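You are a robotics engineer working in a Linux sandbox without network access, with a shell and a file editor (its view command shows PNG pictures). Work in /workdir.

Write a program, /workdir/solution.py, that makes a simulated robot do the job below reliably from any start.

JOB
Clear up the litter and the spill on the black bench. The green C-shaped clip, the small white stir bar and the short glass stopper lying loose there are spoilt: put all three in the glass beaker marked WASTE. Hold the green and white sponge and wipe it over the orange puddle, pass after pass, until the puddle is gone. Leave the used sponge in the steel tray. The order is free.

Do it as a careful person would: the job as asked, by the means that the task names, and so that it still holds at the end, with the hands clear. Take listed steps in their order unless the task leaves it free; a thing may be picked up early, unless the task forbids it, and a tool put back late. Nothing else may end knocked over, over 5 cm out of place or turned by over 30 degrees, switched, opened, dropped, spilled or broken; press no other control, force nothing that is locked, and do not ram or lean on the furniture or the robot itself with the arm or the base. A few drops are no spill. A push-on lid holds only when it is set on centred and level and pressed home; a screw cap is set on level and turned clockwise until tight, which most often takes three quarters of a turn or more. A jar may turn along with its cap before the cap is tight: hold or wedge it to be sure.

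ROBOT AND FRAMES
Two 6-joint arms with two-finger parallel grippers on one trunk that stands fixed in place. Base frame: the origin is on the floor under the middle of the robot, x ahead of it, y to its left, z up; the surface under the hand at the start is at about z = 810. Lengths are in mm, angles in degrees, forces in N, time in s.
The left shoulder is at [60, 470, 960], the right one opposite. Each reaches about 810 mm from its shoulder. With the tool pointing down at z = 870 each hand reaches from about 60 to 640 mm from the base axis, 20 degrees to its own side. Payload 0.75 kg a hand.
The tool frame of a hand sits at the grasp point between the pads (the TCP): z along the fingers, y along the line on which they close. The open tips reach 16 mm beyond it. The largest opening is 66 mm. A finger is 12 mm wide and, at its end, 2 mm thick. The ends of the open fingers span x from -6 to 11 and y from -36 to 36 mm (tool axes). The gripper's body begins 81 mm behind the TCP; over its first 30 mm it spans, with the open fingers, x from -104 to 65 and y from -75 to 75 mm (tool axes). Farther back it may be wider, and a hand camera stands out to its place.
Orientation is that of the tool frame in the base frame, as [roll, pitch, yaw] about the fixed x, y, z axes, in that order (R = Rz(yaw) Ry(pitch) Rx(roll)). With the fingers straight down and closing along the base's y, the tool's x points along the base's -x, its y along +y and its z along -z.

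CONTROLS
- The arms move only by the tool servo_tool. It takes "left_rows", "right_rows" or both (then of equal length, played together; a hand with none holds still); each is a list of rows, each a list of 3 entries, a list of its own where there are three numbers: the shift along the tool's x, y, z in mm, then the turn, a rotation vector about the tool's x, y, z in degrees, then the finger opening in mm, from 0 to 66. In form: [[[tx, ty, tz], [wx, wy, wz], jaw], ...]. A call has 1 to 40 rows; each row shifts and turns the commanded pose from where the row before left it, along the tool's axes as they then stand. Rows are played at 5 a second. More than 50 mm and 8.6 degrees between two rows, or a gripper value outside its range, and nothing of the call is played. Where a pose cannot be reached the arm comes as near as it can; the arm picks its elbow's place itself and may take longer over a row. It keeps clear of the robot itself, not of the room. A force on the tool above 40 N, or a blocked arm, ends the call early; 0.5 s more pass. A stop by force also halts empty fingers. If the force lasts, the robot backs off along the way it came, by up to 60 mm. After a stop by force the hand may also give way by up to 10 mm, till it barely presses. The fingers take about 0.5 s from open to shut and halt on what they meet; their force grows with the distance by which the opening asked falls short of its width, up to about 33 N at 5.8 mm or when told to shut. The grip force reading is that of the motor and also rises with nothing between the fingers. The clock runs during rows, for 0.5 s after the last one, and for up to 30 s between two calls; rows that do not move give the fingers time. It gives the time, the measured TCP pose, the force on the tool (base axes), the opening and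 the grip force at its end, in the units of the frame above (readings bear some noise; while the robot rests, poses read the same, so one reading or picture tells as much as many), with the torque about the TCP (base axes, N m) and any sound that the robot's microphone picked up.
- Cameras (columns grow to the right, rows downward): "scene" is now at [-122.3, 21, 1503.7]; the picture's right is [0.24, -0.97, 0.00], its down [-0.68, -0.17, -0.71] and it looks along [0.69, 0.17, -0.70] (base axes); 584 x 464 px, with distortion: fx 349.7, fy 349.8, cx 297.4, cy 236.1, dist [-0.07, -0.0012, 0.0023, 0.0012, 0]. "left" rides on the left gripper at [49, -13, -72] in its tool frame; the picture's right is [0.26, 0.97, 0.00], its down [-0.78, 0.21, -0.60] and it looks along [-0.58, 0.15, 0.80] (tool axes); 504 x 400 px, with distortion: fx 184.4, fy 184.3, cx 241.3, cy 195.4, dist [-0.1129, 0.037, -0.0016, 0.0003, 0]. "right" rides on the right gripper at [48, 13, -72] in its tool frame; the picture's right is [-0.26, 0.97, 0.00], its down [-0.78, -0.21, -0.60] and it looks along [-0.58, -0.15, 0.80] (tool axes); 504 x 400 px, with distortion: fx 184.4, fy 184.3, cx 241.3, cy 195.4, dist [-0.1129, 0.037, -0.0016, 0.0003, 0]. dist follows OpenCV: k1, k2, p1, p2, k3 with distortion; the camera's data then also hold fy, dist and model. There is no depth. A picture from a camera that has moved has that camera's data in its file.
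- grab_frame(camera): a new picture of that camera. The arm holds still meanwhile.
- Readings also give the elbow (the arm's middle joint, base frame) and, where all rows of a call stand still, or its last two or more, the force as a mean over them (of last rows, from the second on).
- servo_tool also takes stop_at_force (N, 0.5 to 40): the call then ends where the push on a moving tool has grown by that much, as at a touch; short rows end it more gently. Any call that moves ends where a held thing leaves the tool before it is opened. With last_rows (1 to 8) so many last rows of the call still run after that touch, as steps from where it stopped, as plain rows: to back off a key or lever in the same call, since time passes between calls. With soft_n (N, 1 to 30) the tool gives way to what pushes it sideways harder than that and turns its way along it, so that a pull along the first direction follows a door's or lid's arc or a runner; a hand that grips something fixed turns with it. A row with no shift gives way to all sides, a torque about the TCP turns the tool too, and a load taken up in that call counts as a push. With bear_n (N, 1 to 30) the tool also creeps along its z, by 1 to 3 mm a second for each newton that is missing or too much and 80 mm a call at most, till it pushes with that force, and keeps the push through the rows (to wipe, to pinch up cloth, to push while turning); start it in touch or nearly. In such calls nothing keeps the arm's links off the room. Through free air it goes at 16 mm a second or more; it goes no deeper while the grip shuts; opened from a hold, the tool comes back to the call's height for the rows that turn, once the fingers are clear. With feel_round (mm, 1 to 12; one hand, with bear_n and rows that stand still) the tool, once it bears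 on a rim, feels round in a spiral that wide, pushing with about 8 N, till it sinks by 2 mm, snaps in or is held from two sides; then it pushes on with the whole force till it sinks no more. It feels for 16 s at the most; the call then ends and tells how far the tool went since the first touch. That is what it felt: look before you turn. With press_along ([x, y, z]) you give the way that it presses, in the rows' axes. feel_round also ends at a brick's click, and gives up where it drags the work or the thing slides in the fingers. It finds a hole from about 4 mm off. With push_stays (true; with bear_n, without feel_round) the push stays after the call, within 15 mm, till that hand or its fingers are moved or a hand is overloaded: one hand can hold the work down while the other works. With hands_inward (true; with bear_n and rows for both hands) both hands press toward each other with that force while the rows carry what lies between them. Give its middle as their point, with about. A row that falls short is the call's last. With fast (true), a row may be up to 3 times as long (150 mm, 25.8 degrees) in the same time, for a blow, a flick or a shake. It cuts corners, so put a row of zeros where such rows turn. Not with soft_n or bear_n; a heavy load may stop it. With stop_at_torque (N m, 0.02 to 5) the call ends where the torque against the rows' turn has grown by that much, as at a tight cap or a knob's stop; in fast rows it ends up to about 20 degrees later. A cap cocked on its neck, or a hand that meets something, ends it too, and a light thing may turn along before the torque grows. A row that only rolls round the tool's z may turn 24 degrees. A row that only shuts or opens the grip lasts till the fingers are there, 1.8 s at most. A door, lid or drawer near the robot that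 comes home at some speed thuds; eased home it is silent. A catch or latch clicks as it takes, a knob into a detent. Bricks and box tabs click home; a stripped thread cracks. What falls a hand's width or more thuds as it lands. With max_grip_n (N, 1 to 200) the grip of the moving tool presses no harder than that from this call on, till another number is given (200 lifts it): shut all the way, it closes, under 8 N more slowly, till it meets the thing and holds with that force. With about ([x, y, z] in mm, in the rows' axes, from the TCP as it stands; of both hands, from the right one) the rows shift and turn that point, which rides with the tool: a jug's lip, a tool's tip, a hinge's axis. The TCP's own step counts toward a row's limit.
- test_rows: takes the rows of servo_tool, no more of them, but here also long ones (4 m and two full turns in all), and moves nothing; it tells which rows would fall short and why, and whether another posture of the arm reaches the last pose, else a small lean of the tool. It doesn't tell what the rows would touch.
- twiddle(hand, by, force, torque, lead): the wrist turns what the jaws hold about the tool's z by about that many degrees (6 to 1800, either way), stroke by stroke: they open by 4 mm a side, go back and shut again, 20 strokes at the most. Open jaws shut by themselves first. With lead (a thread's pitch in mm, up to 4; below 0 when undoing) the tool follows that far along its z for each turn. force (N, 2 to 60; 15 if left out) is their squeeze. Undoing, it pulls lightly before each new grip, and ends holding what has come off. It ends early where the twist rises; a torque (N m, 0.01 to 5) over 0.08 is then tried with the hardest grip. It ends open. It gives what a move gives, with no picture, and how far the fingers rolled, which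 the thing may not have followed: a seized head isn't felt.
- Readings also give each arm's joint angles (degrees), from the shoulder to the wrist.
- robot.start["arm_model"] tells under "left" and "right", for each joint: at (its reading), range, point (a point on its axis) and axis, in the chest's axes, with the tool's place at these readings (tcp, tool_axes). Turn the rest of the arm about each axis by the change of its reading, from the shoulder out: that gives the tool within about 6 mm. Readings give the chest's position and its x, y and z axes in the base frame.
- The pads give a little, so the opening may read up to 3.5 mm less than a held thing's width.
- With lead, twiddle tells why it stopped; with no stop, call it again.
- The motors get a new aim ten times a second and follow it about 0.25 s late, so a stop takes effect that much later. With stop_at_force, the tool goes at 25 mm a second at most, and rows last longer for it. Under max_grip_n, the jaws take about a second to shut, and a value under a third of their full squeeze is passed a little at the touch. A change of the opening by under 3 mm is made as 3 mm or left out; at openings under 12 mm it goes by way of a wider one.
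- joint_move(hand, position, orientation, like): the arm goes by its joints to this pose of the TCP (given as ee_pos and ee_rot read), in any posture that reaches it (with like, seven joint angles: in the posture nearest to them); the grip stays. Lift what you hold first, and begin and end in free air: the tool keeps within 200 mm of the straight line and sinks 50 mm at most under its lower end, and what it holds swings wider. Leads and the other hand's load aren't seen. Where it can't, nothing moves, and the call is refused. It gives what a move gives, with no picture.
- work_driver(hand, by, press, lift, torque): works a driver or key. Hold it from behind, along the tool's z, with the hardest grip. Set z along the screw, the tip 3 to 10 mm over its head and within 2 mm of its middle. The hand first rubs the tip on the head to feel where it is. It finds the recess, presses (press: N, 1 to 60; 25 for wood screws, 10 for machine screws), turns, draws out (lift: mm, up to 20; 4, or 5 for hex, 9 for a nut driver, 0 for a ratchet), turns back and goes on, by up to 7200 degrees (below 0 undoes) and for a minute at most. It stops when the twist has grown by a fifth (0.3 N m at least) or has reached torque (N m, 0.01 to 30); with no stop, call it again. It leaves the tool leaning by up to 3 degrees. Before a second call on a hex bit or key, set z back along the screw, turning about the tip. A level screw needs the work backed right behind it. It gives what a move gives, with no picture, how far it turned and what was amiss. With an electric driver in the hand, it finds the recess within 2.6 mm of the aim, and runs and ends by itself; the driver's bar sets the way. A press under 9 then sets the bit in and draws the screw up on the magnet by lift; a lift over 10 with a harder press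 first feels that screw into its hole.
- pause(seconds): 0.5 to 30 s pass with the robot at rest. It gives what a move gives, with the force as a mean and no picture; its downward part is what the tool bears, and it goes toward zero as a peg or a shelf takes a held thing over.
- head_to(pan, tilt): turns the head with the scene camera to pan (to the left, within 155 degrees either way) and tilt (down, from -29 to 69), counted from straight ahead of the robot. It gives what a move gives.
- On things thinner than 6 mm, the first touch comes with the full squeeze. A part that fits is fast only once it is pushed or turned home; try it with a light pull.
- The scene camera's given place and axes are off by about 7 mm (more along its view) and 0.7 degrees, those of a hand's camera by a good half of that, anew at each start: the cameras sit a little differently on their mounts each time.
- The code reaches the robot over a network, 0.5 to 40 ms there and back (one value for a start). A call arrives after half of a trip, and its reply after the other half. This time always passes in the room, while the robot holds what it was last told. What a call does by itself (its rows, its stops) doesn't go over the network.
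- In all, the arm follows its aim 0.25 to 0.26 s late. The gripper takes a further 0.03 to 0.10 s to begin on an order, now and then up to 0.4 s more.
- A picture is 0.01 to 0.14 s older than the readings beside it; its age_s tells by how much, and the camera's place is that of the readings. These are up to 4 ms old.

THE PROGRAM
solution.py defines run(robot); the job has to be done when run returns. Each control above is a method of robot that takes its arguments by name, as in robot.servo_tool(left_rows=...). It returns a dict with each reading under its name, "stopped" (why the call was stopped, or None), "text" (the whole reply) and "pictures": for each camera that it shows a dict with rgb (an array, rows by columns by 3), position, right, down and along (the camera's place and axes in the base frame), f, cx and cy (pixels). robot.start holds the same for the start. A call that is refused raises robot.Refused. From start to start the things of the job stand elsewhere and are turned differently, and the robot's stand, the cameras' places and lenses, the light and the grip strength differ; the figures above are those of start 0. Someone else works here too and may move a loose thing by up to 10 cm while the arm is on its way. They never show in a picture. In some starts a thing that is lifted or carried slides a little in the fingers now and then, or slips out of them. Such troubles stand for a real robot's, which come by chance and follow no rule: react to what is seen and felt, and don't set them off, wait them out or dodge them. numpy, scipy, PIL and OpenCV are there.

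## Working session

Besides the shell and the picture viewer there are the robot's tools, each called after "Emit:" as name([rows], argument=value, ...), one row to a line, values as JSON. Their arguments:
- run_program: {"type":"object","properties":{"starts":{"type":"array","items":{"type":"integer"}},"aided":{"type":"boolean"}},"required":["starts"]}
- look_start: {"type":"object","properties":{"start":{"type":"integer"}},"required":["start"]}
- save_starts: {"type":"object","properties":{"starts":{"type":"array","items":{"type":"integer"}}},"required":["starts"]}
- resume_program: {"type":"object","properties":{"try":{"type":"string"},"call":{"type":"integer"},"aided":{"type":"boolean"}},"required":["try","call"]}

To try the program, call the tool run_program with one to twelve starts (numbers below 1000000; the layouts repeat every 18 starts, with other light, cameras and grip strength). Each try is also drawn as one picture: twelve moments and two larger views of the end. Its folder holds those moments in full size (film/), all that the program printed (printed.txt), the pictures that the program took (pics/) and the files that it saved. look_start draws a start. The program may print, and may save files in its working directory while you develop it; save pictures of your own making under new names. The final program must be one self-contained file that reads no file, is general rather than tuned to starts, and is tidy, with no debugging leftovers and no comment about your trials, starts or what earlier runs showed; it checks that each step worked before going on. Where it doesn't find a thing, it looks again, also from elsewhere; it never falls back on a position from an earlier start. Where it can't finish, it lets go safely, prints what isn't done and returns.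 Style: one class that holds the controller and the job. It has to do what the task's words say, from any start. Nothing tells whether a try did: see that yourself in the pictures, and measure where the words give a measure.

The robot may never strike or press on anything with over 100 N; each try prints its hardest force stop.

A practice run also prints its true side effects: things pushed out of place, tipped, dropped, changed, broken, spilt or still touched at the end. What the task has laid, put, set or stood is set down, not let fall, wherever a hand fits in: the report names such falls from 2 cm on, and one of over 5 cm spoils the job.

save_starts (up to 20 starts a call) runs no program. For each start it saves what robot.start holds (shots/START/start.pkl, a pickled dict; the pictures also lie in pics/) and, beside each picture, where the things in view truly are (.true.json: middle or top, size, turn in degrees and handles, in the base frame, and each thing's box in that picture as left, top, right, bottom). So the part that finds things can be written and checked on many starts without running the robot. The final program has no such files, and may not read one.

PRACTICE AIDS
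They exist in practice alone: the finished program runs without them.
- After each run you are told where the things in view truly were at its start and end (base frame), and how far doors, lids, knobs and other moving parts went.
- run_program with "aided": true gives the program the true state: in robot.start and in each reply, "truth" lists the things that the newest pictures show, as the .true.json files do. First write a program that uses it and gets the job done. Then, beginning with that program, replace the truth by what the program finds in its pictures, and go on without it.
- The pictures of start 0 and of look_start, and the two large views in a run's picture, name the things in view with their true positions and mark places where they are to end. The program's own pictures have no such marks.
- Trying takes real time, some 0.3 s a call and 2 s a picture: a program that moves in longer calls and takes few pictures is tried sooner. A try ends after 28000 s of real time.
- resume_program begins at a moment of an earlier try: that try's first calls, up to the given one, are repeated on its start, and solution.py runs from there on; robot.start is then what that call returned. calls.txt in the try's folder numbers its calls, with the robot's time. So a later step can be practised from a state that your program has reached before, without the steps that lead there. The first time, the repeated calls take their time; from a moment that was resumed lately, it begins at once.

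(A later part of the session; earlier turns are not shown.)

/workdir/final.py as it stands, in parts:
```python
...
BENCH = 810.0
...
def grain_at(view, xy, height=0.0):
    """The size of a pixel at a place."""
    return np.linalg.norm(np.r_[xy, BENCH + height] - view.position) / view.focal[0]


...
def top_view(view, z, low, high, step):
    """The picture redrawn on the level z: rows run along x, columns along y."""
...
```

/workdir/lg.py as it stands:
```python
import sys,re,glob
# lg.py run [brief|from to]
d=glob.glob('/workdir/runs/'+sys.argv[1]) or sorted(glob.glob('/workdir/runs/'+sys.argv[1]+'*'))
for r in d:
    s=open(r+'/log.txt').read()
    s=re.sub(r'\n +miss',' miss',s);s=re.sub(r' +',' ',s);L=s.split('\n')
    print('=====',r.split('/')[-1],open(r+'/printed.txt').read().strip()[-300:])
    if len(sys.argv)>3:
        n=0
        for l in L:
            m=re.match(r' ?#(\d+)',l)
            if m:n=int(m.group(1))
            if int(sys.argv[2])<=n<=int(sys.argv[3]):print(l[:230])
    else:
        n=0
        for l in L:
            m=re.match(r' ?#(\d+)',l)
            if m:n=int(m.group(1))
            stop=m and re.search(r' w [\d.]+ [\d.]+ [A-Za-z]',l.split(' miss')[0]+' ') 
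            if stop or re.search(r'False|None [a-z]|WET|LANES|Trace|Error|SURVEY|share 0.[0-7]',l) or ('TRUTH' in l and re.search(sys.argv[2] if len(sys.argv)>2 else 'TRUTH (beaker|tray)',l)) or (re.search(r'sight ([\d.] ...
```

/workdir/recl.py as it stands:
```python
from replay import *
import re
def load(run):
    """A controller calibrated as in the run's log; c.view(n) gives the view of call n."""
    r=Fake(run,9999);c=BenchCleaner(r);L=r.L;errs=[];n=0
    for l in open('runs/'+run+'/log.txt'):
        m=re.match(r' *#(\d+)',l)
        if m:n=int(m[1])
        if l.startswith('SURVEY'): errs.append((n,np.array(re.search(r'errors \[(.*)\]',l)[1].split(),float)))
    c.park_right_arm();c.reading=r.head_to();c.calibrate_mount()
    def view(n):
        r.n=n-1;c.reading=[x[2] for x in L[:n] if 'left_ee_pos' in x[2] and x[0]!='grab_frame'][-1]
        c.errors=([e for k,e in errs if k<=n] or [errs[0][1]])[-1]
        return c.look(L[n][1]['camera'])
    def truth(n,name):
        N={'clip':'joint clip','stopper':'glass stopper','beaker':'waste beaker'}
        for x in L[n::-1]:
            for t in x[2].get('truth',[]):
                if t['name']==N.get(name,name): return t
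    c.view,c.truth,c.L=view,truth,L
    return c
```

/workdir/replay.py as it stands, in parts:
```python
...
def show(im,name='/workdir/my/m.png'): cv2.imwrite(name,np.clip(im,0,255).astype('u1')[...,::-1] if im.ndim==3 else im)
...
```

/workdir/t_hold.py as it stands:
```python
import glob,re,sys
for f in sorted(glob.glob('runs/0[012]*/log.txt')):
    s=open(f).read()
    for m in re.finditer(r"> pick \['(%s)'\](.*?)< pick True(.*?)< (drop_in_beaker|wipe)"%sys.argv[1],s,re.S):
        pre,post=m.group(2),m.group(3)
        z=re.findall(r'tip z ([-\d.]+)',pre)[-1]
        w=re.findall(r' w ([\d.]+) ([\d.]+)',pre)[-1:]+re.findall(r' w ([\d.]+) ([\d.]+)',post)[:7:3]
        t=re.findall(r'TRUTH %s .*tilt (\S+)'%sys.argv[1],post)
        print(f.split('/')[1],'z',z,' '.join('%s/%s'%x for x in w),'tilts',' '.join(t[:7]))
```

Emit:
run_program(starts=[109,110,111,112,113,114,115,116,117,121])

```text
start 109: the program ran to its end; ended at 264 s after 212 calls; force stops 0; side effects: none; picture: runs/024_start109/film.png
truly, at the start (base frame, mm): joint clip middle [323.0, 141.0, 816.0], turned -177.0 degrees; waste beaker middle [440.0, 337.0, 863.0], turned 144.0 degrees; stir bar middle [277.0, 87.0, 814.0], turned 111.0 degrees; glass stopper middle [428.0, 9.0, 828.0], turned -29.0 degrees; sponge middle [265.0, 291.0, 826.0]; steel tray top [305.0, -150.0, 813.0], turned -90.0 degrees; steel tray middle [305.0, -150.0, 831.0], turned -90.0 degrees; calculator plus key middle [509.0, -14.0, 826.0], slid to -0.0 (shut 0.0, open 2.0); calculator equals key middle [513.0, 15.0, 826.0], slid to -0.0 (shut 0.0, open 2.0); calculator minus key middle [532.0, -17.0, 828.0], slid to -0.0 (shut 0.0, open 2.0); calculator point key middle [517.0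, 44.0, 826.0], slid to -0.0 (shut 0.0, open 2.0); calculator 3 key middle [536.0, 12.0, 828.0], slid to -0.0 (shut 0.0, open 2.0); calculator 0 key middle [521.0, 73.0, 826.0], slid to -0.0 (shut 0.0, open 2.0); glass rod middle [520.0, -125.0, 813.0], turned -156.0 degrees; glass rod middle [508.0, -155.0, 813.0], turned -153.0 degrees; calculator 2 key middle [540.0, 41.0, 828.0], slid to -0.0 (shut 0.0, open 2.0)
truly, at the end (base frame, mm): joint clip middle [459.0, 322.0, 842.0], turned -177.0 degrees; waste beaker middle [445.0, 335.0, 863.0], turned 145.0 degrees; stir bar middle [447.0, 319.0, 818.0], turned 154.0 degrees; glass stopper middle [454.0, 331.0, 827.0], turned 109.0 degrees; sponge middle [300.0, -131.0, 830.0]; steel tray top [305.0, -150.0, 813.0], turned -90.0 degrees; calculator 0 key middle [521.0, 73.0, 826.0], slid to -0.0 (shut 0.0, open 2.0); calculator 1 key middle [545.0, 70.0, 828.0], slid to -0.0 (shut 0.0, open 2.0); calculator point key middle [517.0, 44.0, 826.0], slid to -0.0 (shut 0.0, open 2.0); calculator 4 key middle [568.0, 67.0, 830.0], slid to -0.0 (shut 0.0, open 2.0); calculator 2 key middle [540.0, 41.0, 828.0], slid to -0.0 (shut 0.0, open 2.0); calculator equals key middle [513.0, 15.0, 826.0], slid to -0.0 (shut 0.0, open 2.0); calculator 5 key middle [564.0, 38.0, 830.0], slid to -0.0 (shut 0.0, open 2.0); calculator 7 key middle [591.0, 63.0, 832.0], slid to -0.0 (shut 0.0, open 2.0); calculator 3 key middle [536.0, 12.0, 828.0], slid to -0.0 (shut 0.0, open 2.0); calculator plus key middle [509.0, -14.0, 826.0], slid to -0.0 (shut 0.0, open 2.0)
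truly, parts that move: calculator plus key slides from 0 (shut) to 2 (open) mm: -0 at the start, -0 to -0 on the way, -0 at the end; calculator equals key slides from 0 (shut) to 2 (open) mm: -0 at the start, -0 to -0 on the way, -0 at the end; calculator minus key slides from 0 (shut) to 2 (open) mm: -0 at the start, -0 to -0 on the way, -0 at the end; calculator point key slides from 0 (shut) to 2 (open) mm: -0 at the start, -0 to -0 on the way, -0 at the end; calculator 3 key slides from 0 (shut) to 2 (open) mm: -0 at the start, -0 to -0 on the way, -0 at the end; calculator 0 key slides from 0 (shut) to 2 (open) mm: -0 at the start, -0 to -0 on the way, -0 at the end; calculator 2 key slides from 0 (shut) to 2 (open) mm: -0 at the start, -0 to -0 on the way, -0 at the end; calculator 1 key slides from 0 (shut) to 2 (open) mm: -0 at the start, -0 to -0 on the way, -0 at the end
All done.

start 110: the program ran to its end; ended at 256 s after 205 calls; force stops 0; side effects: none; picture: runs/024_start110/film.png
truly, at the start (base frame, mm): joint clip middle [296.0, 166.0, 816.0], turned 41.0 degrees; waste beaker middle [575.0, 268.0, 863.0], turned -98.0 degrees; stir bar middle [385.0, 122.0, 814.0], turned 126.0 degrees; glass stopper middle [345.0, 53.0, 828.0], turned -156.0 degrees; sponge middle [275.0, 258.0, 826.0]; steel tray top [305.0, -100.0, 813.0], turned -90.0 degrees; drying frame middle [520.0, -672.0, 928.0], turned -90.0 degrees; calculator 0 key middle [521.0, 123.0, 826.0], slid to -0.0 (shut 0.0, open 2.0)
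truly, at the end (base frame, mm): joint clip middle [558.0, 254.0, 820.0], turned -54.0 degrees; waste beaker middle [574.0, 266.0, 863.0], turned -98.0 degrees; glass stopper middle [592.0, 275.0, 832.0], turned -120.0 degrees; sponge middle [302.0, -83.0, 830.0]; steel tray top [305.0, -100.0, 813.0], turned -90.0 degrees; calculator 0 key middle [521.0, 123.0, 826.0], slid to -0.0 (shut 0.0, open 2.0); calculator point key middle [517.0, 94.0, 826.0], slid to -0.0 (shut 0.0, open 2.0); calculator 1 key middle [545.0, 120.0, 828.0], slid to -0.0 (shut 0.0, open 2.0); calculator 2 key middle [540.0, 91.0, 828.0], slid to -0.0 (shut 0.0, open 2.0); calculator equals key middle [513.0, 65.0, 826.0], slid to -0.0 (shut 0.0, open 2.0); calculator 4 key middle [568.0, 117.0, 830.0], slid to -0.0 (shut 0.0, open 2.0); calculator 3 key middle [536.0, 62.0, 828.0], slid to -0.0 (shut 0.0, open 2.0); calculator 5 key middle [564.0, 88.0, 830.0], slid to -0.0 (shut 0.0, open 2.0); calculator plus key middle [509.0, 36.0, 826.0], slid to -0.0 (shut 0.0, open 2.0); calculator 7 key middle [591.0, 114.0, 832.0], slid to -0.0 (shut 0.0, open 2.0); calculator 6 key middle [560.0, 59.0, 830.0], slid to -0.0 (shut 0.0, open 2.0)
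truly, parts that move: calculator 0 key slides from 0 (shut) to 2 (open) mm: -0 at the start, -0 to -0 on the way, -0 at the end; calculator 1 key slides from 0 (shut) to 2 (open) mm: -0 at the start, -0 to -0 on the way, -0 at the end; calculator point key slides from 0 (shut) to 2 (open) mm: -0 at the start, -0 to -0 on the way, -0 at the end; calculator 4 key slides from 0 (shut) to 2 (open) mm: -0 at the start, -0 to -0 on the way, -0 at the end; calculator 2 key slides from 0 (shut) to 2 (open) mm: -0 at the start, -0 to -0 on the way, -0 at the end; calculator 7 key slides from 0 (shut) to 2 (open) mm: -0 at the start, -0 to -0 on the way, -0 at the end; calculator equals key slides from 0 (shut) to 2 (open) mm: -0 at the start, -0 to -0 on the way, -0 at the end; calculator 5 key slides from 0 (shut) to 2 (open) mm: -0 at the start, -0 to -0 on the way, -0 at the end
All done.

start 111: the program ran to its end; ended at 289 s after 226 calls; force stops 0; side effects: none; picture: runs/024_start111/film.png
truly, at the start (base frame, mm): joint clip middle [405.0, 120.0, 816.0], turned -49.0 degrees; waste beaker middle [412.0, 356.0, 863.0], turned 179.0 degrees; stir bar middle [382.0, 48.0, 814.0], turned 78.0 degrees; glass stopper middle [266.0, 63.0, 828.0], turned 14.0 degrees; sponge middle [282.0, 221.0, 826.0]; steel tray top [305.0, -100.0, 813.0], turned -90.0 degrees; drying frame middle [520.0, -672.0, 928.0], turned -90.0 degrees; calculator 0 key middle [521.0, 123.0, 826.0], slid to -0.0 (shut 0.0, open 2.0); calculator point key middle [517.0, 94.0, 826.0], slid to -0.0 (shut 0.0, open 2.0); calculator 1 key middle [545.0, 120.0, 828.0], slid to -0.0 (shut 0.0, open 2.0); calculator 2 key middle [540.0, 91.0, 828.0], slid to -0.0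 (shut 0.0, open 2.0); calculator equals key middle [513.0, 65.0, 826.0], slid to -0.0 (shut 0.0, open 2.0); calculator 4 key middle [568.0, 117.0, 830.0], slid to -0.0 (shut 0.0, open 2.0)
truly, at the end (base frame, mm): joint clip middle [419.0, 376.0, 820.0], turned -83.0 degrees; waste beaker middle [412.0, 356.0, 863.0], turned 179.0 degrees; stir bar middle [432.0, 357.0, 818.0], turned 173.0 degrees; glass stopper middle [404.0, 340.0, 832.0], turned 56.0 degrees; sponge middle [302.0, -87.0, 830.0]; steel tray top [305.0, -100.0, 813.0], turned -90.0 degrees; calculator 0 key middle [521.0, 123.0, 826.0], slid to -0.0 (shut 0.0, open 2.0); calculator point key middle [517.0, 94.0, 826.0], slid to -0.0 (shut 0.0, open 2.0); calculator 1 key middle [545.0, 120.0, 828.0], slid to -0.0 (shut 0.0, open 2.0); calculator 2 key middle [540.0, 91.0, 828.0], slid to -0.0 (shut 0.0, open 2.0); calculator 4 key middle [568.0, 117.0, 830.0], slid to -0.0 (shut 0.0, open 2.0); calculator equals key middle [513.0, 65.0, 826.0], slid to -0.0 (shut 0.0, open 2.0); calculator 5 key middle [564.0, 88.0, 830.0], slid to -0.0 (shut 0.0, open 2.0); calculator 3 key middle [536.0, 62.0, 828.0], slid to -0.0 (shut 0.0, open 2.0); calculator 7 key middle [591.0, 114.0, 832.0], slid to -0.0 (shut 0.0, open 2.0); calculator plus key middle [509.0, 36.0, 826.0], slid to -0.0 (shut 0.0, open 2.0)
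truly, parts that move: calculator 0 key slides from 0 (shut) to 2 (open) mm: -0 at the start, -0 to -0 on the way, -0 at the end; calculator point key slides from 0 (shut) to 2 (open) mm: -0 at the start, -0 to -0 on the way, -0 at the end; calculator 1 key slides from 0 (shut) to 2 (open) mm: -0 at the start, -0 to -0 on the way, -0 at the end; calculator 2 key slides from 0 (shut) to 2 (open) mm: -0 at the start, -0 to -0 on the way, -0 at the end; calculator equals key slides from 0 (shut) to 2 (open) mm: -0 at the start, -0 to -0 on the way, -0 at the end; calculator 4 key slides from 0 (shut) to 2 (open) mm: -0 at the start, -0 to -0 on the way, -0 at the end; calculator 7 key slides from 0 (shut) to 2 (open) mm: -0 at the start, -0 to -0 on the way, -0 at the end; calculator 5 key slides from 0 (shut) to 2 (open) mm: -0 at the start, -0 to -0 on the way, -0 at the end
All done.

start 112: the program ran to its end; ended at 255 s after 205 calls; force stops 0; side effects: none; picture: runs/024_start112/film.png
truly, at the start (base frame, mm): joint clip middle [311.0, 181.0, 816.0], turned 32.0 degrees; waste beaker middle [552.0, 287.0, 863.0], turned 89.0 degrees; stir bar middle [361.0, 93.0, 814.0], turned -29.0 degrees; glass stopper middle [273.0, 65.0, 828.0], turned 42.0 degrees; sponge middle [272.0, 339.0, 826.0]; steel tray top [305.0, -100.0, 813.0], turned -90.0 degrees; drying frame middle [520.0, -672.0, 928.0], turned -90.0 degrees; record sheet middle [525.0, 575.0, 810.0], its own corners [[382.0, 688.0, 810.0], [371.0, 478.0, 810.0], [668.0, 462.0, 810.0], [679.0, 672.0, 810.0]], 100% lying open; crystallising dish middle [765.0, 518.0, 1156.0], turned -153.0 degrees
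truly, at the end (base frame, mm): joint clip middle [540.0, 299.0, 820.0], turned 88.0 degrees; waste beaker middle [551.0, 286.0, 863.0], turned 89.0 degrees; stir bar middle [559.0, 304.0, 818.0], turned 96.0 degrees; glass stopper middle [553.0, 271.0, 827.0], turned 151.0 degrees; sponge middle [301.0, -87.0, 830.0]; steel tray top [305.0, -100.0, 813.0], turned -90.0 degrees; calculator 0 key middle [521.0, 123.0, 826.0], slid to -0.0 (shut 0.0, open 2.0); calculator point key middle [517.0, 94.0, 826.0], slid to -0.0 (shut 0.0, open 2.0); calculator 1 key middle [545.0, 120.0, 828.0], slid to -0.0 (shut 0.0, open 2.0); calculator 2 key middle [540.0, 91.0, 828.0], slid to -0.0 (shut 0.0, open 2.0); calculator 4 key middle [568.0, 117.0, 830.0], slid to -0.0 (shut 0.0, open 2.0); calculator equals key middle [513.0, 65.0, 826.0], slid to -0.0 (shut 0.0, open 2.0); calculator 5 key middle [564.0, 88.0, 830.0], slid to -0.0 (shut 0.0, open 2.0); calculator 3 key middle [536.0, 62.0, 828.0], slid to -0.0 (shut 0.0, open 2.0); calculator 7 key middle [591.0, 114.0, 832.0], slid to -0.0 (shut 0.0, open 2.0); calculator plus key middle [509.0, 36.0, 826.0], slid to -0.0 (shut 0.0, open 2.0)
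truly, parts that move: calculator 0 key slides from 0 (shut) to 2 (open) mm: -0 at the start, -0 to -0 on the way, -0 at the end; calculator 1 key slides from 0 (shut) to 2 (open) mm: -0 at the start, -0 to -0 on the way, -0 at the end; calculator point key slides from 0 (shut) to 2 (open) mm: -0 at the start, -0 to -0 on the way, -0 at the end; calculator 4 key slides from 0 (shut) to 2 (open) mm: -0 at the start, -0 to -0 on the way, -0 at the end; calculator 2 key slides from 0 (shut) to 2 (open) mm: -0 at the start, -0 to -0 on the way, -0 at the end; calculator 7 key slides from 0 (shut) to 2 (open) mm: -0 at the start, -0 to -0 on the way, -0 at the end; calculator equals key slides from 0 (shut) to 2 (open) mm: -0 at the start, -0 to -0 on the way, -0 at the end; calculator 5 key slides from 0 (shut) to 2 (open) mm: -0 at the start, -0 to -0 on the way, -0 at the end
All done.

start 113: the program ran to its end; ended at 304 s after 237 calls; force stops 0; side effects: none; picture: runs/024_start113/film.png
truly, at the start (base frame, mm): joint clip middle [302.0, 129.0, 816.0], turned 57.0 degrees; waste beaker middle [424.0, 312.0, 863.0], turned -42.0 degrees; stir bar middle [367.0, 54.0, 814.0], turned 67.0 degrees; glass stopper middle [266.0, 71.0, 828.0], turned 35.0 degrees; sponge middle [276.0, 299.0, 826.0]; steel tray top [305.0, -150.0, 813.0], turned -90.0 degrees; drying frame middle [520.0, -722.0, 928.0], turned -90.0 degrees; calculator 0 key middle [521.0, 73.0, 826.0], slid to -0.0 (shut 0.0, open 2.0); calculator 1 key middle [545.0, 70.0, 828.0], slid to -0.0 (shut 0.0, open 2.0); calculator point key middle [517.0, 44.0, 826.0], slid to -0.0 (shut 0.0, open 2.0); calculator 2 key middle [540.0, 41.0, 828.0], slid to -0.0 (shut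 0.0, open 2.0); calculator 4 key middle [568.0, 67.0, 830.0], slid to -0.0 (shut 0.0, open 2.0); calculator equals key middle [513.0, 15.0, 826.0], slid to -0.0 (shut 0.0, open 2.0); calculator 5 key middle [564.0, 38.0, 830.0], slid to -0.0 (shut 0.0, open 2.0); calculator 7 key middle [591.0, 64.0, 832.0], slid to -0.0 (shut 0.0, open 2.0); calculator 3 key middle [536.0, 12.0, 828.0], slid to -0.0 (shut 0.0, open 2.0)
truly, at the end (base frame, mm): joint clip middle [407.0, 325.0, 831.0], turned -85.0 degrees; waste beaker middle [424.0, 312.0, 863.0], turned -42.0 degrees; stir bar middle [432.0, 309.0, 854.0], turned 157.0 degrees; glass stopper middle [429.0, 309.0, 832.0], turned 72.0 degrees; sponge middle [302.0, -131.0, 830.0]; steel tray top [305.0, -150.0, 813.0], turned -90.0 degrees; calculator 0 key middle [521.0, 73.0, 826.0], slid to -0.0 (shut 0.0, open 2.0); calculator 1 key middle [545.0, 70.0, 828.0], slid to -0.0 (shut 0.0, open 2.0); calculator point key middle [517.0, 44.0, 826.0], slid to -0.0 (shut 0.0, open 2.0); calculator 4 key middle [568.0, 67.0, 830.0], slid to -0.0 (shut 0.0, open 2.0); calculator 2 key middle [540.0, 41.0, 828.0], slid to -0.0 (shut 0.0, open 2.0); calculator equals key middle [513.0, 15.0, 826.0], slid to -0.0 (shut 0.0, open 2.0); calculator 5 key middle [564.0, 38.0, 830.0], slid to -0.0 (shut 0.0, open 2.0); calculator 7 key middle [591.0, 64.0, 832.0], slid to -0.0 (shut 0.0, open 2.0); calculator 3 key middle [536.0, 12.0, 828.0], slid to -0.0 (shut 0.0, open 2.0); calculator 8 key middle [587.0, 35.0, 832.0], slid to -0.0 (shut 0.0, open 2.0)
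truly, parts that move: calculator 0 key slides from 0 (shut) to 2 (open) mm: -0 at the start, -0 to -0 on the way, -0 at the end; calculator 1 key slides from 0 (shut) to 2 (open) mm: -0 at the start, -0 to -0 on the way, -0 at the end; calculator point key slides from 0 (shut) to 2 (open) mm: -0 at the start, -0 to -0 on the way, -0 at the end; calculator 2 key slides from 0 (shut) to 2 (open) mm: -0 at the start, -0 to -0 on the way, -0 at the end; calculator 4 key slides from 0 (shut) to 2 (open) mm: -0 at the start, -0 to -0 on the way, -0 at the end; calculator equals key slides from 0 (shut) to 2 (open) mm: -0 at the start, -0 to -0 on the way, -0 at the end; calculator 5 key slides from 0 (shut) to 2 (open) mm: -0 at the start, -0 to -0 on the way, -0 at the end; calculator 7 key slides from 0 (shut) to 2 (open) mm: -0 at the start, -0 to -0 on the way, -0 at the end
All done.

start 114: the program ran to its end; ended at 261 s after 211 calls; force stops 0; side effects: none; picture: runs/024_start114/film.png
truly, at the start (base frame, mm): joint clip middle [306.0, 59.0, 816.0], turned -98.0 degrees; waste beaker middle [551.0, 279.0, 863.0], turned -156.0 degrees; stir bar middle [263.0, 127.0, 814.0], turned 149.0 degrees; glass stopper middle [321.0, 123.0, 828.0], turned 87.0 degrees; sponge middle [333.0, 347.0, 826.0]; steel tray top [305.0, -150.0, 813.0], turned -90.0 degrees; record sheet middle [525.0, 525.0, 810.0], its own corners [[382.0, 638.0, 810.0], [371.0, 428.0, 810.0], [668.0, 412.0, 810.0], [679.0, 622.0, 810.0]], 100% lying open; drying frame middle [520.0, -722.0, 928.0], turned -90.0 degrees; crystallising dish middle [765.0, 468.0, 1156.0], turned -153.0 degrees; wide-mouth bottle middle [740.0, 360.0, 917.0], turned -130.0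 degrees; calculator 0 key middle [521.0, 73.0, 826.0], slid to -0.0 (shut 0.0, open 2.0); measuring cylinder middle [735.0, 482.0, 890.0], turned -130.0 degrees; calculator 1 key middle [545.0, 70.0, 828.0], slid to -0.0 (shut 0.0, open 2.0)
truly, at the end (base frame, mm): joint clip middle [575.0, 283.0, 820.0], turned 115.0 degrees; waste beaker middle [555.0, 280.0, 863.0], turned -156.0 degrees; glass stopper middle [539.0, 285.0, 832.0], turned 138.0 degrees; sponge middle [304.0, -127.0, 830.0]; steel tray top [305.0, -150.0, 813.0], turned -90.0 degrees; calculator 0 key middle [521.0, 73.0, 826.0], slid to -0.0 (shut 0.0, open 2.0); calculator 1 key middle [545.0, 70.0, 828.0], slid to -0.0 (shut 0.0, open 2.0); calculator point key middle [517.0, 44.0, 826.0], slid to -0.0 (shut 0.0, open 2.0); calculator 4 key middle [568.0, 67.0, 830.0], slid to -0.0 (shut 0.0, open 2.0); calculator 2 key middle [540.0, 41.0, 828.0], slid to -0.0 (shut 0.0, open 2.0); calculator equals key middle [513.0, 15.0, 826.0], slid to -0.0 (shut 0.0, open 2.0); calculator 5 key middle [564.0, 38.0, 830.0], slid to -0.0 (shut 0.0, open 2.0); calculator 7 key middle [591.0, 64.0, 832.0], slid to -0.0 (shut 0.0, open 2.0); calculator 3 key middle [536.0, 12.0, 828.0], slid to -0.0 (shut 0.0, open 2.0); calculator plus key middle [509.0, -14.0, 826.0], slid to -0.0 (shut 0.0, open 2.0); calculator 8 key middle [587.0, 35.0, 832.0], slid to -0.0 (shut 0.0, open 2.0)
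truly, parts that move: calculator 0 key slides from 0 (shut) to 2 (open) mm: -0 at the start, -0 to -0 on the way, -0 at the end; calculator 1 key slides from 0 (shut) to 2 (open) mm: -0 at the start, -0 to -0 on the way, -0 at the end; calculator point key slides from 0 (shut) to 2 (open) mm: -0 at the start, -0 to -0 on the way, -0 at the end; calculator 4 key slides from 0 (shut) to 2 (open) mm: -0 at the start, -0 to -0 on the way, -0 at the end; calculator 2 key slides from 0 (shut) to 2 (open) mm: -0 at the start, -0 to -0 on the way, -0 at the end; calculator 7 key slides from 0 (shut) to 2 (open) mm: -0 at the start, -0 to -0 on the way, -0 at the end; calculator equals key slides from 0 (shut) to 2 (open) mm: -0 at the start, -0 to -0 on the way, -0 at the end; calculator 5 key slides from 0 (shut) to 2 (open) mm: -0 at the start, -0 to -0 on the way, -0 at the end
All done.

start 115: the program ran to its end; ended at 254 s after 205 calls; force stops 0; side effects: none; picture: runs/024_start115/film.png
truly, at the start (base frame, mm): joint clip middle [253.0, 229.0, 816.0], turned 1.0 degrees; waste beaker middle [497.0, 290.0, 863.0], turned 85.0 degrees; stir bar middle [307.0, 174.0, 814.0], turned 3.0 degrees; glass stopper middle [308.0, 2.0, 828.0], turned 132.0 degrees; sponge middle [301.0, 345.0, 826.0]; steel tray top [305.0, -150.0, 813.0], turned -90.0 degrees; drying frame middle [520.0, -722.0, 928.0], turned -90.0 degrees; record sheet middle [525.0, 525.0, 810.0], its own corners [[382.0, 638.0, 810.0], [371.0, 428.0, 810.0], [668.0, 412.0, 810.0], [679.0, 622.0, 810.0]], 100% lying open
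truly, at the end (base frame, mm): joint clip middle [479.0, 277.0, 828.0], turned -86.0 degrees; waste beaker middle [497.0, 290.0, 863.0], turned 85.0 degrees; stir bar middle [493.0, 276.0, 820.0], turned -27.0 degrees; glass stopper middle [500.0, 296.0, 832.0], turned -162.0 degrees; sponge middle [302.0, -132.0, 830.0]; steel tray top [305.0, -150.0, 813.0], turned -90.0 degrees; calculator 0 key middle [521.0, 73.0, 826.0], slid to -0.0 (shut 0.0, open 2.0); calculator 1 key middle [545.0, 70.0, 828.0], slid to -0.0 (shut 0.0, open 2.0); calculator point key middle [517.0, 44.0, 826.0], slid to -0.0 (shut 0.0, open 2.0); calculator 4 key middle [568.0, 67.0, 830.0], slid to -0.0 (shut 0.0, open 2.0); calculator 2 key middle [540.0, 41.0, 828.0], slid to -0.0 (shut 0.0, open 2.0); calculator equals key middle [513.0, 15.0, 826.0], slid to -0.0 (shut 0.0, open 2.0); calculator 7 key middle [591.0, 64.0, 832.0], slid to -0.0 (shut 0.0, open 2.0); calculator 5 key middle [564.0, 38.0, 830.0], slid to -0.0 (shut 0.0, open 2.0); calculator 3 key middle [536.0, 12.0, 828.0], slid to -0.0 (shut 0.0, open 2.0); calculator 8 key middle [587.0, 35.0, 832.0], slid to -0.0 (shut 0.0, open 2.0)
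truly, parts that move: calculator 0 key slides from 0 (shut) to 2 (open) mm: -0 at the start, -0 to -0 on the way, -0 at the end; calculator 1 key slides from 0 (shut) to 2 (open) mm: -0 at the start, -0 to -0 on the way, -0 at the end; calculator point key slides from 0 (shut) to 2 (open) mm: -0 at the start, -0 to -0 on the way, -0 at the end; calculator 4 key slides from 0 (shut) to 2 (open) mm: -0 at the start, -0 to -0 on the way, -0 at the end; calculator 2 key slides from 0 (shut) to 2 (open) mm: -0 at the start, -0 to -0 on the way, -0 at the end; calculator 7 key slides from 0 (shut) to 2 (open) mm: -0 at the start, -0 to -0 on the way, -0 at the end; calculator 5 key slides from 0 (shut) to 2 (open) mm: -0 at the start, -0 to -0 on the way, -0 at the end; calculator equals key slides from 0 (shut) to 2 (open) mm: -0 at the start, -0 to -0 on the way, -0 at the end
All done.

start 116: the program ran to its end; ended at 307 s after 242 calls; force stops 0; side effects: none; picture: runs/024_start116/film.png
truly, at the start (base frame, mm): joint clip middle [294.0, 90.0, 816.0], turned -147.0 degrees; waste beaker middle [573.0, 211.0, 863.0], turned -140.0 degrees; stir bar middle [324.0, 144.0, 814.0], turned -69.0 degrees; glass stopper middle [425.0, 72.0, 828.0], turned -33.0 degrees; sponge middle [361.0, 319.0, 826.0]; steel tray top [305.0, -150.0, 813.0], turned -90.0 degrees; drying frame middle [520.0, -722.0, 928.0], turned -90.0 degrees
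truly, at the end (base frame, mm): joint clip middle [554.0, 206.0, 825.0], turned -94.0 degrees; waste beaker middle [573.0, 211.0, 863.0], turned -139.0 degrees; sponge middle [302.0, -131.0, 830.0]; steel tray top [304.0, -149.0, 813.0], turned -90.0 degrees; calculator 0 key middle [521.0, 73.0, 826.0], slid to -0.0 (shut 0.0, open 2.0); calculator 1 key middle [545.0, 70.0, 828.0], slid to -0.0 (shut 0.0, open 2.0); calculator point key middle [517.0, 44.0, 826.0], slid to -0.0 (shut 0.0, open 2.0); calculator 4 key middle [568.0, 67.0, 830.0], slid to -0.0 (shut 0.0, open 2.0); calculator 2 key middle [540.0, 41.0, 828.0], slid to -0.0 (shut 0.0, open 2.0); calculator equals key middle [513.0, 15.0, 826.0], slid to -0.0 (shut 0.0, open 2.0); calculator 7 key middle [591.0, 64.0, 832.0], slid to -0.0 (shut 0.0, open 2.0); calculator 5 key middle [564.0, 38.0, 830.0], slid to -0.0 (shut 0.0, open 2.0); calculator 3 key middle [536.0, 12.0, 828.0], slid to -0.0 (shut 0.0, open 2.0); calculator 8 key middle [587.0, 35.0, 832.0], slid to -0.0 (shut 0.0, open 2.0); calculator clear key middle [614.0, 60.0, 834.0], slid to -0.0 (shut 0.0, open 2.0); calculator plus key middle [509.0, -14.0, 826.0], slid to -0.0 (shut 0.0, open 2.0)
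truly, parts that move: calculator 0 key slides from 0 (shut) to 2 (open) mm: -0 at the start, -0 to -0 on the way, -0 at the end; calculator 1 key slides from 0 (shut) to 2 (open) mm: -0 at the start, -0 to -0 on the way, -0 at the end; calculator point key slides from 0 (shut) to 2 (open) mm: -0 at the start, -0 to -0 on the way, -0 at the end; calculator 4 key slides from 0 (shut) to 2 (open) mm: -0 at the start, -0 to -0 on the way, -0 at the end; calculator 2 key slides from 0 (shut) to 2 (open) mm: -0 at the start, -0 to -0 on the way, -0 at the end; calculator 5 key slides from 0 (shut) to 2 (open) mm: -0 at the start, -0 to -0 on the way, -0 at the end; calculator equals key slides from 0 (shut) to 2 (open) mm: -0 at the start, -0 to -0 on the way, -0 at the end; calculator 3 key slides from 0 (shut) to 2 (open) mm: -0 at the start, -0 to -0 on the way, -0 at the end
All done.

start 117: the program ran to its end; ended at 265 s after 211 calls; force stops 0; side effects: none; picture: runs/024_start117/film.png
truly, at the start (base frame, mm): joint clip middle [304.0, 208.0, 816.0], turned 69.0 degrees; waste beaker middle [605.0, 268.0, 863.0], turned -18.0 degrees; stir bar middle [371.0, 134.0, 814.0], turned 126.0 degrees; glass stopper middle [452.0, 83.0, 828.0], turned -117.0 degrees; sponge middle [344.0, 408.0, 826.0]; steel tray top [355.0, -100.0, 813.0], turned -90.0 degrees; drying frame middle [570.0, -672.0, 928.0], turned -90.0 degrees
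truly, at the end (base frame, mm): joint clip middle [615.0, 289.0, 828.0], turned 170.0 degrees; waste beaker middle [606.0, 268.0, 863.0], turned -18.0 degrees; sponge middle [349.0, -76.0, 830.0]; steel tray top [355.0, -100.0, 813.0], turned -90.0 degrees; calculator 0 key middle [571.0, 123.0, 826.0], slid to -0.0 (shut 0.0, open 2.0); calculator point key middle [567.0, 94.0, 826.0], slid to -0.0 (shut 0.0, open 2.0); calculator 1 key middle [595.0, 120.0, 828.0], slid to -0.0 (shut 0.0, open 2.0); calculator equals key middle [563.0, 65.0, 826.0], slid to -0.0 (shut 0.0, open 2.0); calculator 2 key middle [590.0, 91.0, 828.0], slid to -0.0 (shut 0.0, open 2.0); calculator 4 key middle [618.0, 117.0, 830.0], slid to -0.0 (shut 0.0, open 2.0); calculator 3 key middle [586.0, 62.0, 828.0], slid to -0.0 (shut 0.0, open 2.0); calculator plus key middle [559.0, 36.0, 826.0], slid to -0.0 (shut 0.0, open 2.0); calculator 5 key middle [614.0, 88.0, 830.0], slid to -0.0 (shut 0.0, open 2.0); calculator 7 key middle [641.0, 114.0, 832.0], slid to -0.0 (shut 0.0, open 2.0); calculator minus key middle [582.0, 33.0, 828.0], slid to -0.0 (shut 0.0, open 2.0); calculator 6 key middle [610.0, 59.0, 830.0], slid to -0.0 (shut 0.0, open 2.0)
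truly, parts that move: calculator 0 key slides from 0 (shut) to 2 (open) mm: -0 at the start, -0 to -0 on the way, -0 at the end; calculator 1 key slides from 0 (shut) to 2 (open) mm: -0 at the start, -0 to -0 on the way, -0 at the end; calculator point key slides from 0 (shut) to 2 (open) mm: -0 at the start, -0 to -0 on the way, -0 at the end; calculator equals key slides from 0 (shut) to 2 (open) mm: -0 at the start, -0 to -0 on the way, -0 at the end; calculator plus key slides from 0 (shut) to 2 (open) mm: -0 at the start, -0 to -0 on the way, -0 at the end; calculator 6 key slides from 0 (shut) to 2 (open) mm: -0 at the start, -0 to -0 on the way, -0 at the end; calculator minus key slides from 0 (shut) to 2 (open) mm: -0 at the start, -0 to -0 on the way, -0 at the end; calculator times key slides from 0 (shut) to 2 (open) mm: -0 at the start, -0 to -0 on the way, -0 at the end
All done.

start 121: the program ran to its end; ended at 307 s after 238 calls; force stops 0; side effects: none; picture: runs/024_start121/film.png
truly, at the start (base frame, mm): joint clip middle [315.0, 107.0, 816.0], turned 94.0 degrees; waste beaker middle [494.0, 256.0, 863.0], turned 99.0 degrees; stir bar middle [405.0, 79.0, 814.0], turned 168.0 degrees; glass stopper middle [259.0, 77.0, 828.0], turned 91.0 degrees; sponge middle [294.0, 209.0, 826.0]; steel tray top [305.0, -150.0, 813.0], turned -90.0 degrees; steel tray middle [305.0, -150.0, 831.0], turned -90.0 degrees; calculator plus key middle [509.0, -14.0, 826.0], slid to -0.0 (shut 0.0, open 2.0); calculator equals key middle [513.0, 15.0, 826.0], slid to -0.0 (shut 0.0, open 2.0); calculator minus key middle [532.0, -17.0, 828.0], slid to -0.0 (shut 0.0, open 2.0); calculator point key middle [517.0, 44.0,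 826.0], slid to -0.0 (shut 0.0, open 2.0); calculator 0 key middle [521.0, 73.0, 826.0], slid to -0.0 (shut 0.0, open 2.0); calculator 3 key middle [536.0, 12.0, 828.0], slid to -0.0 (shut 0.0, open 2.0); glass rod middle [508.0, -155.0, 813.0], turned -153.0 degrees; glass rod middle [520.0, -125.0, 813.0], turned -156.0 degrees; glass rod middle [496.0, -185.0, 813.0], turned -150.0 degrees
truly, at the end (base frame, mm): joint clip middle [481.0, 241.0, 824.0], turned -133.0 degrees; waste beaker middle [492.0, 257.0, 863.0], turned 99.0 degrees; glass stopper middle [497.0, 273.0, 827.0], turned -94.0 degrees; sponge middle [302.0, -127.0, 830.0]; steel tray top [305.0, -150.0, 813.0], turned -90.0 degrees; calculator 0 key middle [521.0, 73.0, 826.0], slid to -0.0 (shut 0.0, open 2.0); calculator 1 key middle [545.0, 70.0, 828.0], slid to -0.0 (shut 0.0, open 2.0); calculator point key middle [517.0, 44.0, 826.0], slid to -0.0 (shut 0.0, open 2.0); calculator 4 key middle [568.0, 67.0, 830.0], slid to -0.0 (shut 0.0, open 2.0); calculator 2 key middle [540.0, 41.0, 828.0], slid to -0.0 (shut 0.0, open 2.0); calculator equals key middle [513.0, 15.0, 826.0], slid to -0.0 (shut 0.0, open 2.0); calculator 5 key middle [564.0, 38.0, 830.0], slid to -0.0 (shut 0.0, open 2.0); calculator 7 key middle [591.0, 63.0, 832.0], slid to -0.0 (shut 0.0, open 2.0); calculator 3 key middle [536.0, 12.0, 828.0], slid to -0.0 (shut 0.0, open 2.0); calculator plus key middle [509.0, -14.0, 826.0], slid to -0.0 (shut 0.0, open 2.0); calculator 8 key middle [587.0, 34.0, 832.0], slid to -0.0 (shut 0.0, open 2.0)
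truly, parts that move: calculator plus key slides from 0 (shut) to 2 (open) mm: -0 at the start, -0 to -0 on the way, -0 at the end; calculator equals key slides from 0 (shut) to 2 (open) mm: -0 at the start, -0 to -0 on the way, -0 at the end; calculator minus key slides from 0 (shut) to 2 (open) mm: -0 at the start, -0 to -0 on the way, -0 at the end; calculator point key slides from 0 (shut) to 2 (open) mm: -0 at the start, -0 to -0 on the way, -0 at the end; calculator 0 key slides from 0 (shut) to 2 (open) mm: -0 at the start, -0 to -0 on the way, -0 at the end; calculator 3 key slides from 0 (shut) to 2 (open) mm: -0 at the start, -0 to -0 on the way, -0 at the end; calculator 1 key slides from 0 (shut) to 2 (open) mm: -0 at the start, -0 to -0 on the way, -0 at the end; calculator 2 key slides from 0 (shut) to 2 (open) mm: -0 at the start, -0 to -0 on the way, -0 at the end
All done.
```

```bash
cd /workdir && python3 lg.py 024 NONE | grep -v -E "^1[46] |WET [67]|WET 0.0|attempt" | sed -E 's/SURVEY.*views/S/; s/ rays.*//; s/ grain.*//' | tr '\n' ';' | sed 's/=====/\n/g'; echo; grep -h -E "DENTS|FLAT" runs/024*/log.txt | sed 's/np.float64//' | tr -s ' ' | tr '\n' ';'; echo; python3 t_hold.py 'stir bar' >/dev/null; sed -i "s#runs/0\[01\]\*#runs/0[012]*#" t_hold.py; python3 t_hold.py 'stir bar' | grep ^024; cat > endview.py <<'EOF'
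from recl import *
# endview.py run : puddle at the start, the same place at the end (brightened), the beaker and the whole bench at the end
ims=[]
for d in sorted(glob.glob('runs/'+sys.argv[1]+'*')):
    c=load(d[5:]);L=c.L;txt=open(d+'/log.txt').read()
    sc=[i for i,x in enumerate(L) if x[0]=='grab_frame' and x[1]['camera']=='scene']; hd=[i for i,x in enumerate(L) if x[0]=='grab_frame' and x[1]['camera']=='left' and i>sc[-1]]
    at=lambda n,k:np.array(re.findall(n+r' \[ *([-\d.]+) +([-\d.]+) *\]',txt)[k],float)
    xy,b=at('puddle',0),at('beaker',-1);last=c.view(sc[-1])
    col=[np.clip(top_view(v,BENCH,xy-90,xy+90,1.2).rgb*g,0,255) for v,g in ((c.view(sc[0]),1.5),(last,3))]
    vs=sorted((c.view(i) for i in hd),key=lambda v:-top_view(v,BENCH+10,b-45,b+45,3).free.mean()+grain_at(v,b)/10)
    col+=[np.clip(top_view(v,BENCH+12,b-60,b+60,0.8).rgb*1.6,0,255) for v in (last,vs[0])]
    col.append(np.clip(top_view(last,BENCH,np.array([200.,-260]),np.array([640.,480]),740/150).rgb*1.5,0,255))
    im=np.vstack([x[:,:150] for x in col]).astype('u1').copy();cv2.putText(im,d.split('start')[1],(3,15),0,0.5,(255,255,0),1);ims.append(im)
show(np.hstack(ims))
EOF
python3 endview.py 024
```

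```text
 024_start109 All done.;15 S 4;18  sight 5.5 stopper [437.8 19.7];113 S 4;141  LANES [13, 8, 9] [0, 0, 0] lean 16;212 S 4;
 024_start110 All done.;109 S 4;136  LANES [17, 9, 8] [0, 0, 0] lean 16;205 S 4;
 024_start111 All done.;112 S 4;139  LANES [10, 10, 8] [60, 60, 60] lean 17;185  WET 166.5 [392. 264.2];185  LANES [8] [115] lean 17;226 S 4;
 024_start112 All done.;107 S 4;135  LANES [16, 9, 11] [0, 0, 0] lean 17;205 S 4;
 024_start113 All done.;109 S 4;136  LANES [11, 10, 8] [60, 60, 60] lean 16;182  WET 213.75 [400.4 218. ];182  LANES [8, 7] [115, 115] lean 16;237 S 4;
 024_start114 All done.;112 S 4;140  LANES [16, 9, 11] [0, 0, 0] lean 17;211 S 4;
 024_start115 All done.;107 S 4;134  LANES [13, 10, 11] [30, 30, 30] lean 16;205 S 4;
 024_start116 All done.;50  sight None clip [288.7 83.7];50 < pick False;61 S 4;94  sight 7.5 clip [265.8 -6.2];99  sight 6.6 fallen [268.4 -1.3];104  sight 5.1 clip [265.8 -5.7];139 S 4;168  LANES [16, 11, 11] [0, 0, 0] lean 16;222  sight None tray [ 297.2 -161.6];242 S 4;
 024_start117 All done.;114 S 4;114  WET 8091.0 [460.8 215.4];141  WET 8082.0 [460.9 214.8];141  LANES [17, 10, 13] [0, 0, 0] lean 16;193  sight None tray [ 357.5 -103.9];211 S 4;
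 024_start121 All done.;15 S 4;15  WET 5636.25 [407.4 169.9];50  sight None clip [317.8 110.1];50 < pick False;61 S 4;127 S 4;155  LANES [10, 9, 9, 9] [60, 60, 60, 60] lean 16;238 S 4;
 DENTS [0.8 0.6]; FLAT True [((-1.8), 0.5)]; DENTS [0.4 0.4]; FLAT True [((-2.2), 0.6)]; DENTS [0.5 0.4]; FLAT True [((-0.6), 0.4)]; DENTS [1.4 0.3]; FLAT True [((-2.1), 0.6)]; DENTS [0.7 0.2]; FLAT True [((-3.7), 0.9)]; DENTS [1.4 0.4]; FLAT True [((-0.8), 0.8)]; DENTS [0.7 1.1]; FLAT True [((-5.5), 1.3)]; DENTS [0.7 0.4]; FLAT True [((-2.1), 0.9)]; DENTS [2. 1.]; FLAT True [((-1.7), 0.6)]; DENTS [0.3 0.5]; FLAT True [((-1.8), 0.7)];
024_start109 z 0.2 7.0/11.6 7.0/11.6 7.0/11.6 7.0/11.0 tilts 
024_start110 z -1.1 6.8/18.1 6.8/17.9 6.8/17.6 6.8/17.9 tilts 
024_start111 z -0.9 6.6/19.5 6.6/18.7 6.6/19.1 6.6/20.0 tilts 
024_start112 z 0.2 6.7/22.9 6.7/22.7 6.7/23.1 6.7/23.2 tilts 
024_start113 z -1.9 6.8/22.9 6.8/22.6 6.8/23.1 6.8/22.8 tilts 
024_start114 z -0.2 6.7/26.4 6.7/26.5 6.7/26.8 6.7/26.2 tilts 
024_start115 z -1.0 6.8/18.8 6.8/18.3 6.8/18.3 6.8/18.7 tilts 
024_start116 z -1.2 6.4/26.8 6.4/26.7 6.4/26.8 6.4/27.1 tilts 
024_start117 z -0.7 7.0/11.8 6.8/18.1 6.8/18.1 6.8/18.1 tilts 
024_start121 z -1.5 6.9/15.8 6.9/15.7 6.9/15.8 6.9/15.7 tilts Traceback (most recent call last):
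  File "/workdir/endview.py", line 14, in <module>
    show(np.hstack(ims))
         ~~~~~~~~~^^^^^
    return _nx.concatenate(arrs, 1, dtype=dtype, casting=casting)
           ~~~~~~~~~~~~~~~^^^^^^^^^^^^^^^^^^^^^^^^^^^^^^^^^^^^^^^
ValueError: all the input array dimensions except for the concatenation axis must match exactly, but along dimension 0, the array at index 0 has size 690 and the array at index 9 has size 692
```

View /workdir/my/m.png

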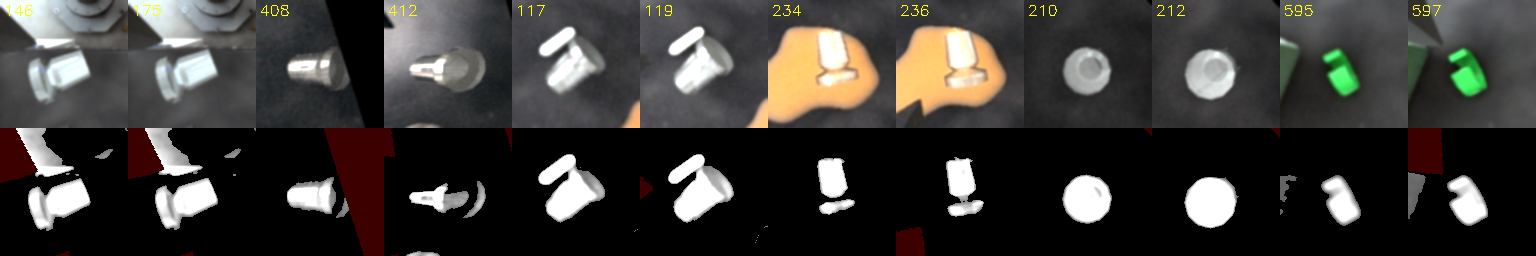

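```bash
cd /workdir && ls && cat build.sh && cat endview.py && wc -l core.py arm.py cleaner.py final.py tail.py && ls runs | tail -20
```

```text
ana.py
arm.py
build.sh
camstat.py
cleaner.py
cleaner_v1.py
cleaner_v2.py
core.py
dev.py
endview.py
errfit.py
errmodel.py
final.py
final_old.py
fingerfit.py
lanes_dbg.py
lg.py
log.txt
m1.py
mont.py
my
notch.py
p2.py
p3.py
p4.py
pics
pm.py
pnp0.py
probe_lib.py
recl.py
rel.py
rel2.py
replay.py
runs
shapes.py
shots
solution.py
sp.py
sp2.py
start0
t_all.py
t_fall.py
t_hold.py
t_lanes.py
t_merge.py
t_scene.py
t_stop.py
tail.py
tools_sum.py
wander.py
wd.py
wet_dbg.py
x1.py
x2.py
x3.py
x4.py
x5.py
x6.py
x7.py
x8.py
x9.py
xlib.py
#!/bin/sh
cd /workdir
cat core.py arm.py cleaner.py > final.py
if [ "$1" = final ]; then cp final.py solution.py; else cat final.py tail.py $1 > solution.py; fi
python3 -c "import ast;ast.parse(open('solution.py').read())"
from recl import *
# endview.py run : puddle at the start, the same place at the end (brightened), the beaker and the whole bench at the end
ims=[]
for d in sorted(glob.glob('runs/'+sys.argv[1]+'*')):
    c=load(d[5:]);L=c.L;txt=open(d+'/log.txt').read()
    sc=[i for i,x in enumerate(L) if x[0]=='grab_frame' and x[1]['camera']=='scene']; hd=[i for i,x in enumerate(L) if x[0]=='grab_frame' and x[1]['camera']=='left' and i>sc[-1]]
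    at=lambda n,k:np.array(re.findall(n+r' \[ *([-\d.]+) +([-\d.]+) *\]',txt)[k],float)
    xy,b=at('puddle',0),at('beaker',-1);last=c.view(sc[-1])
    col=[np.clip(top_view(v,BENCH,xy-90,xy+90,1.2).rgb*g,0,255) for v,g in ((c.view(sc[0]),1.5),(last,3))]
    vs=sorted((c.view(i) for i in hd),key=lambda v:-top_view(v,BENCH+10,b-45,b+45,3).free.mean()+grain_at(v,b)/10)
    col+=[np.clip(top_view(v,BENCH+12,b-60,b+60,0.8).rgb*1.6,0,255) for v in (last,vs[0])]
    col.append(np.clip(top_view(last,BENCH,np.array([200.,-260]),np.array([640.,480]),740/150).rgb*1.5,0,255))
    im=np.vstack([x[:,:150] for x in col]).astype('u1').copy();cv2.putText(im,d.split('start')[1],(3,15),0,0.5,(255,255,0),1);ims.append(im)
show(np.hstack(ims))
   388 core.py
   184 arm.py
   688 cleaner.py
  1260 final.py
    73 tail.py
  2593 total
019_start104
019_start105
019_start106
019_start107
019_start108
023_start1
023_start103
023_start14
023_start26
023_start9
024_start109
024_start110
024_start111
024_start112
024_start113
024_start114
024_start115
024_start116
024_start117
024_start121
```

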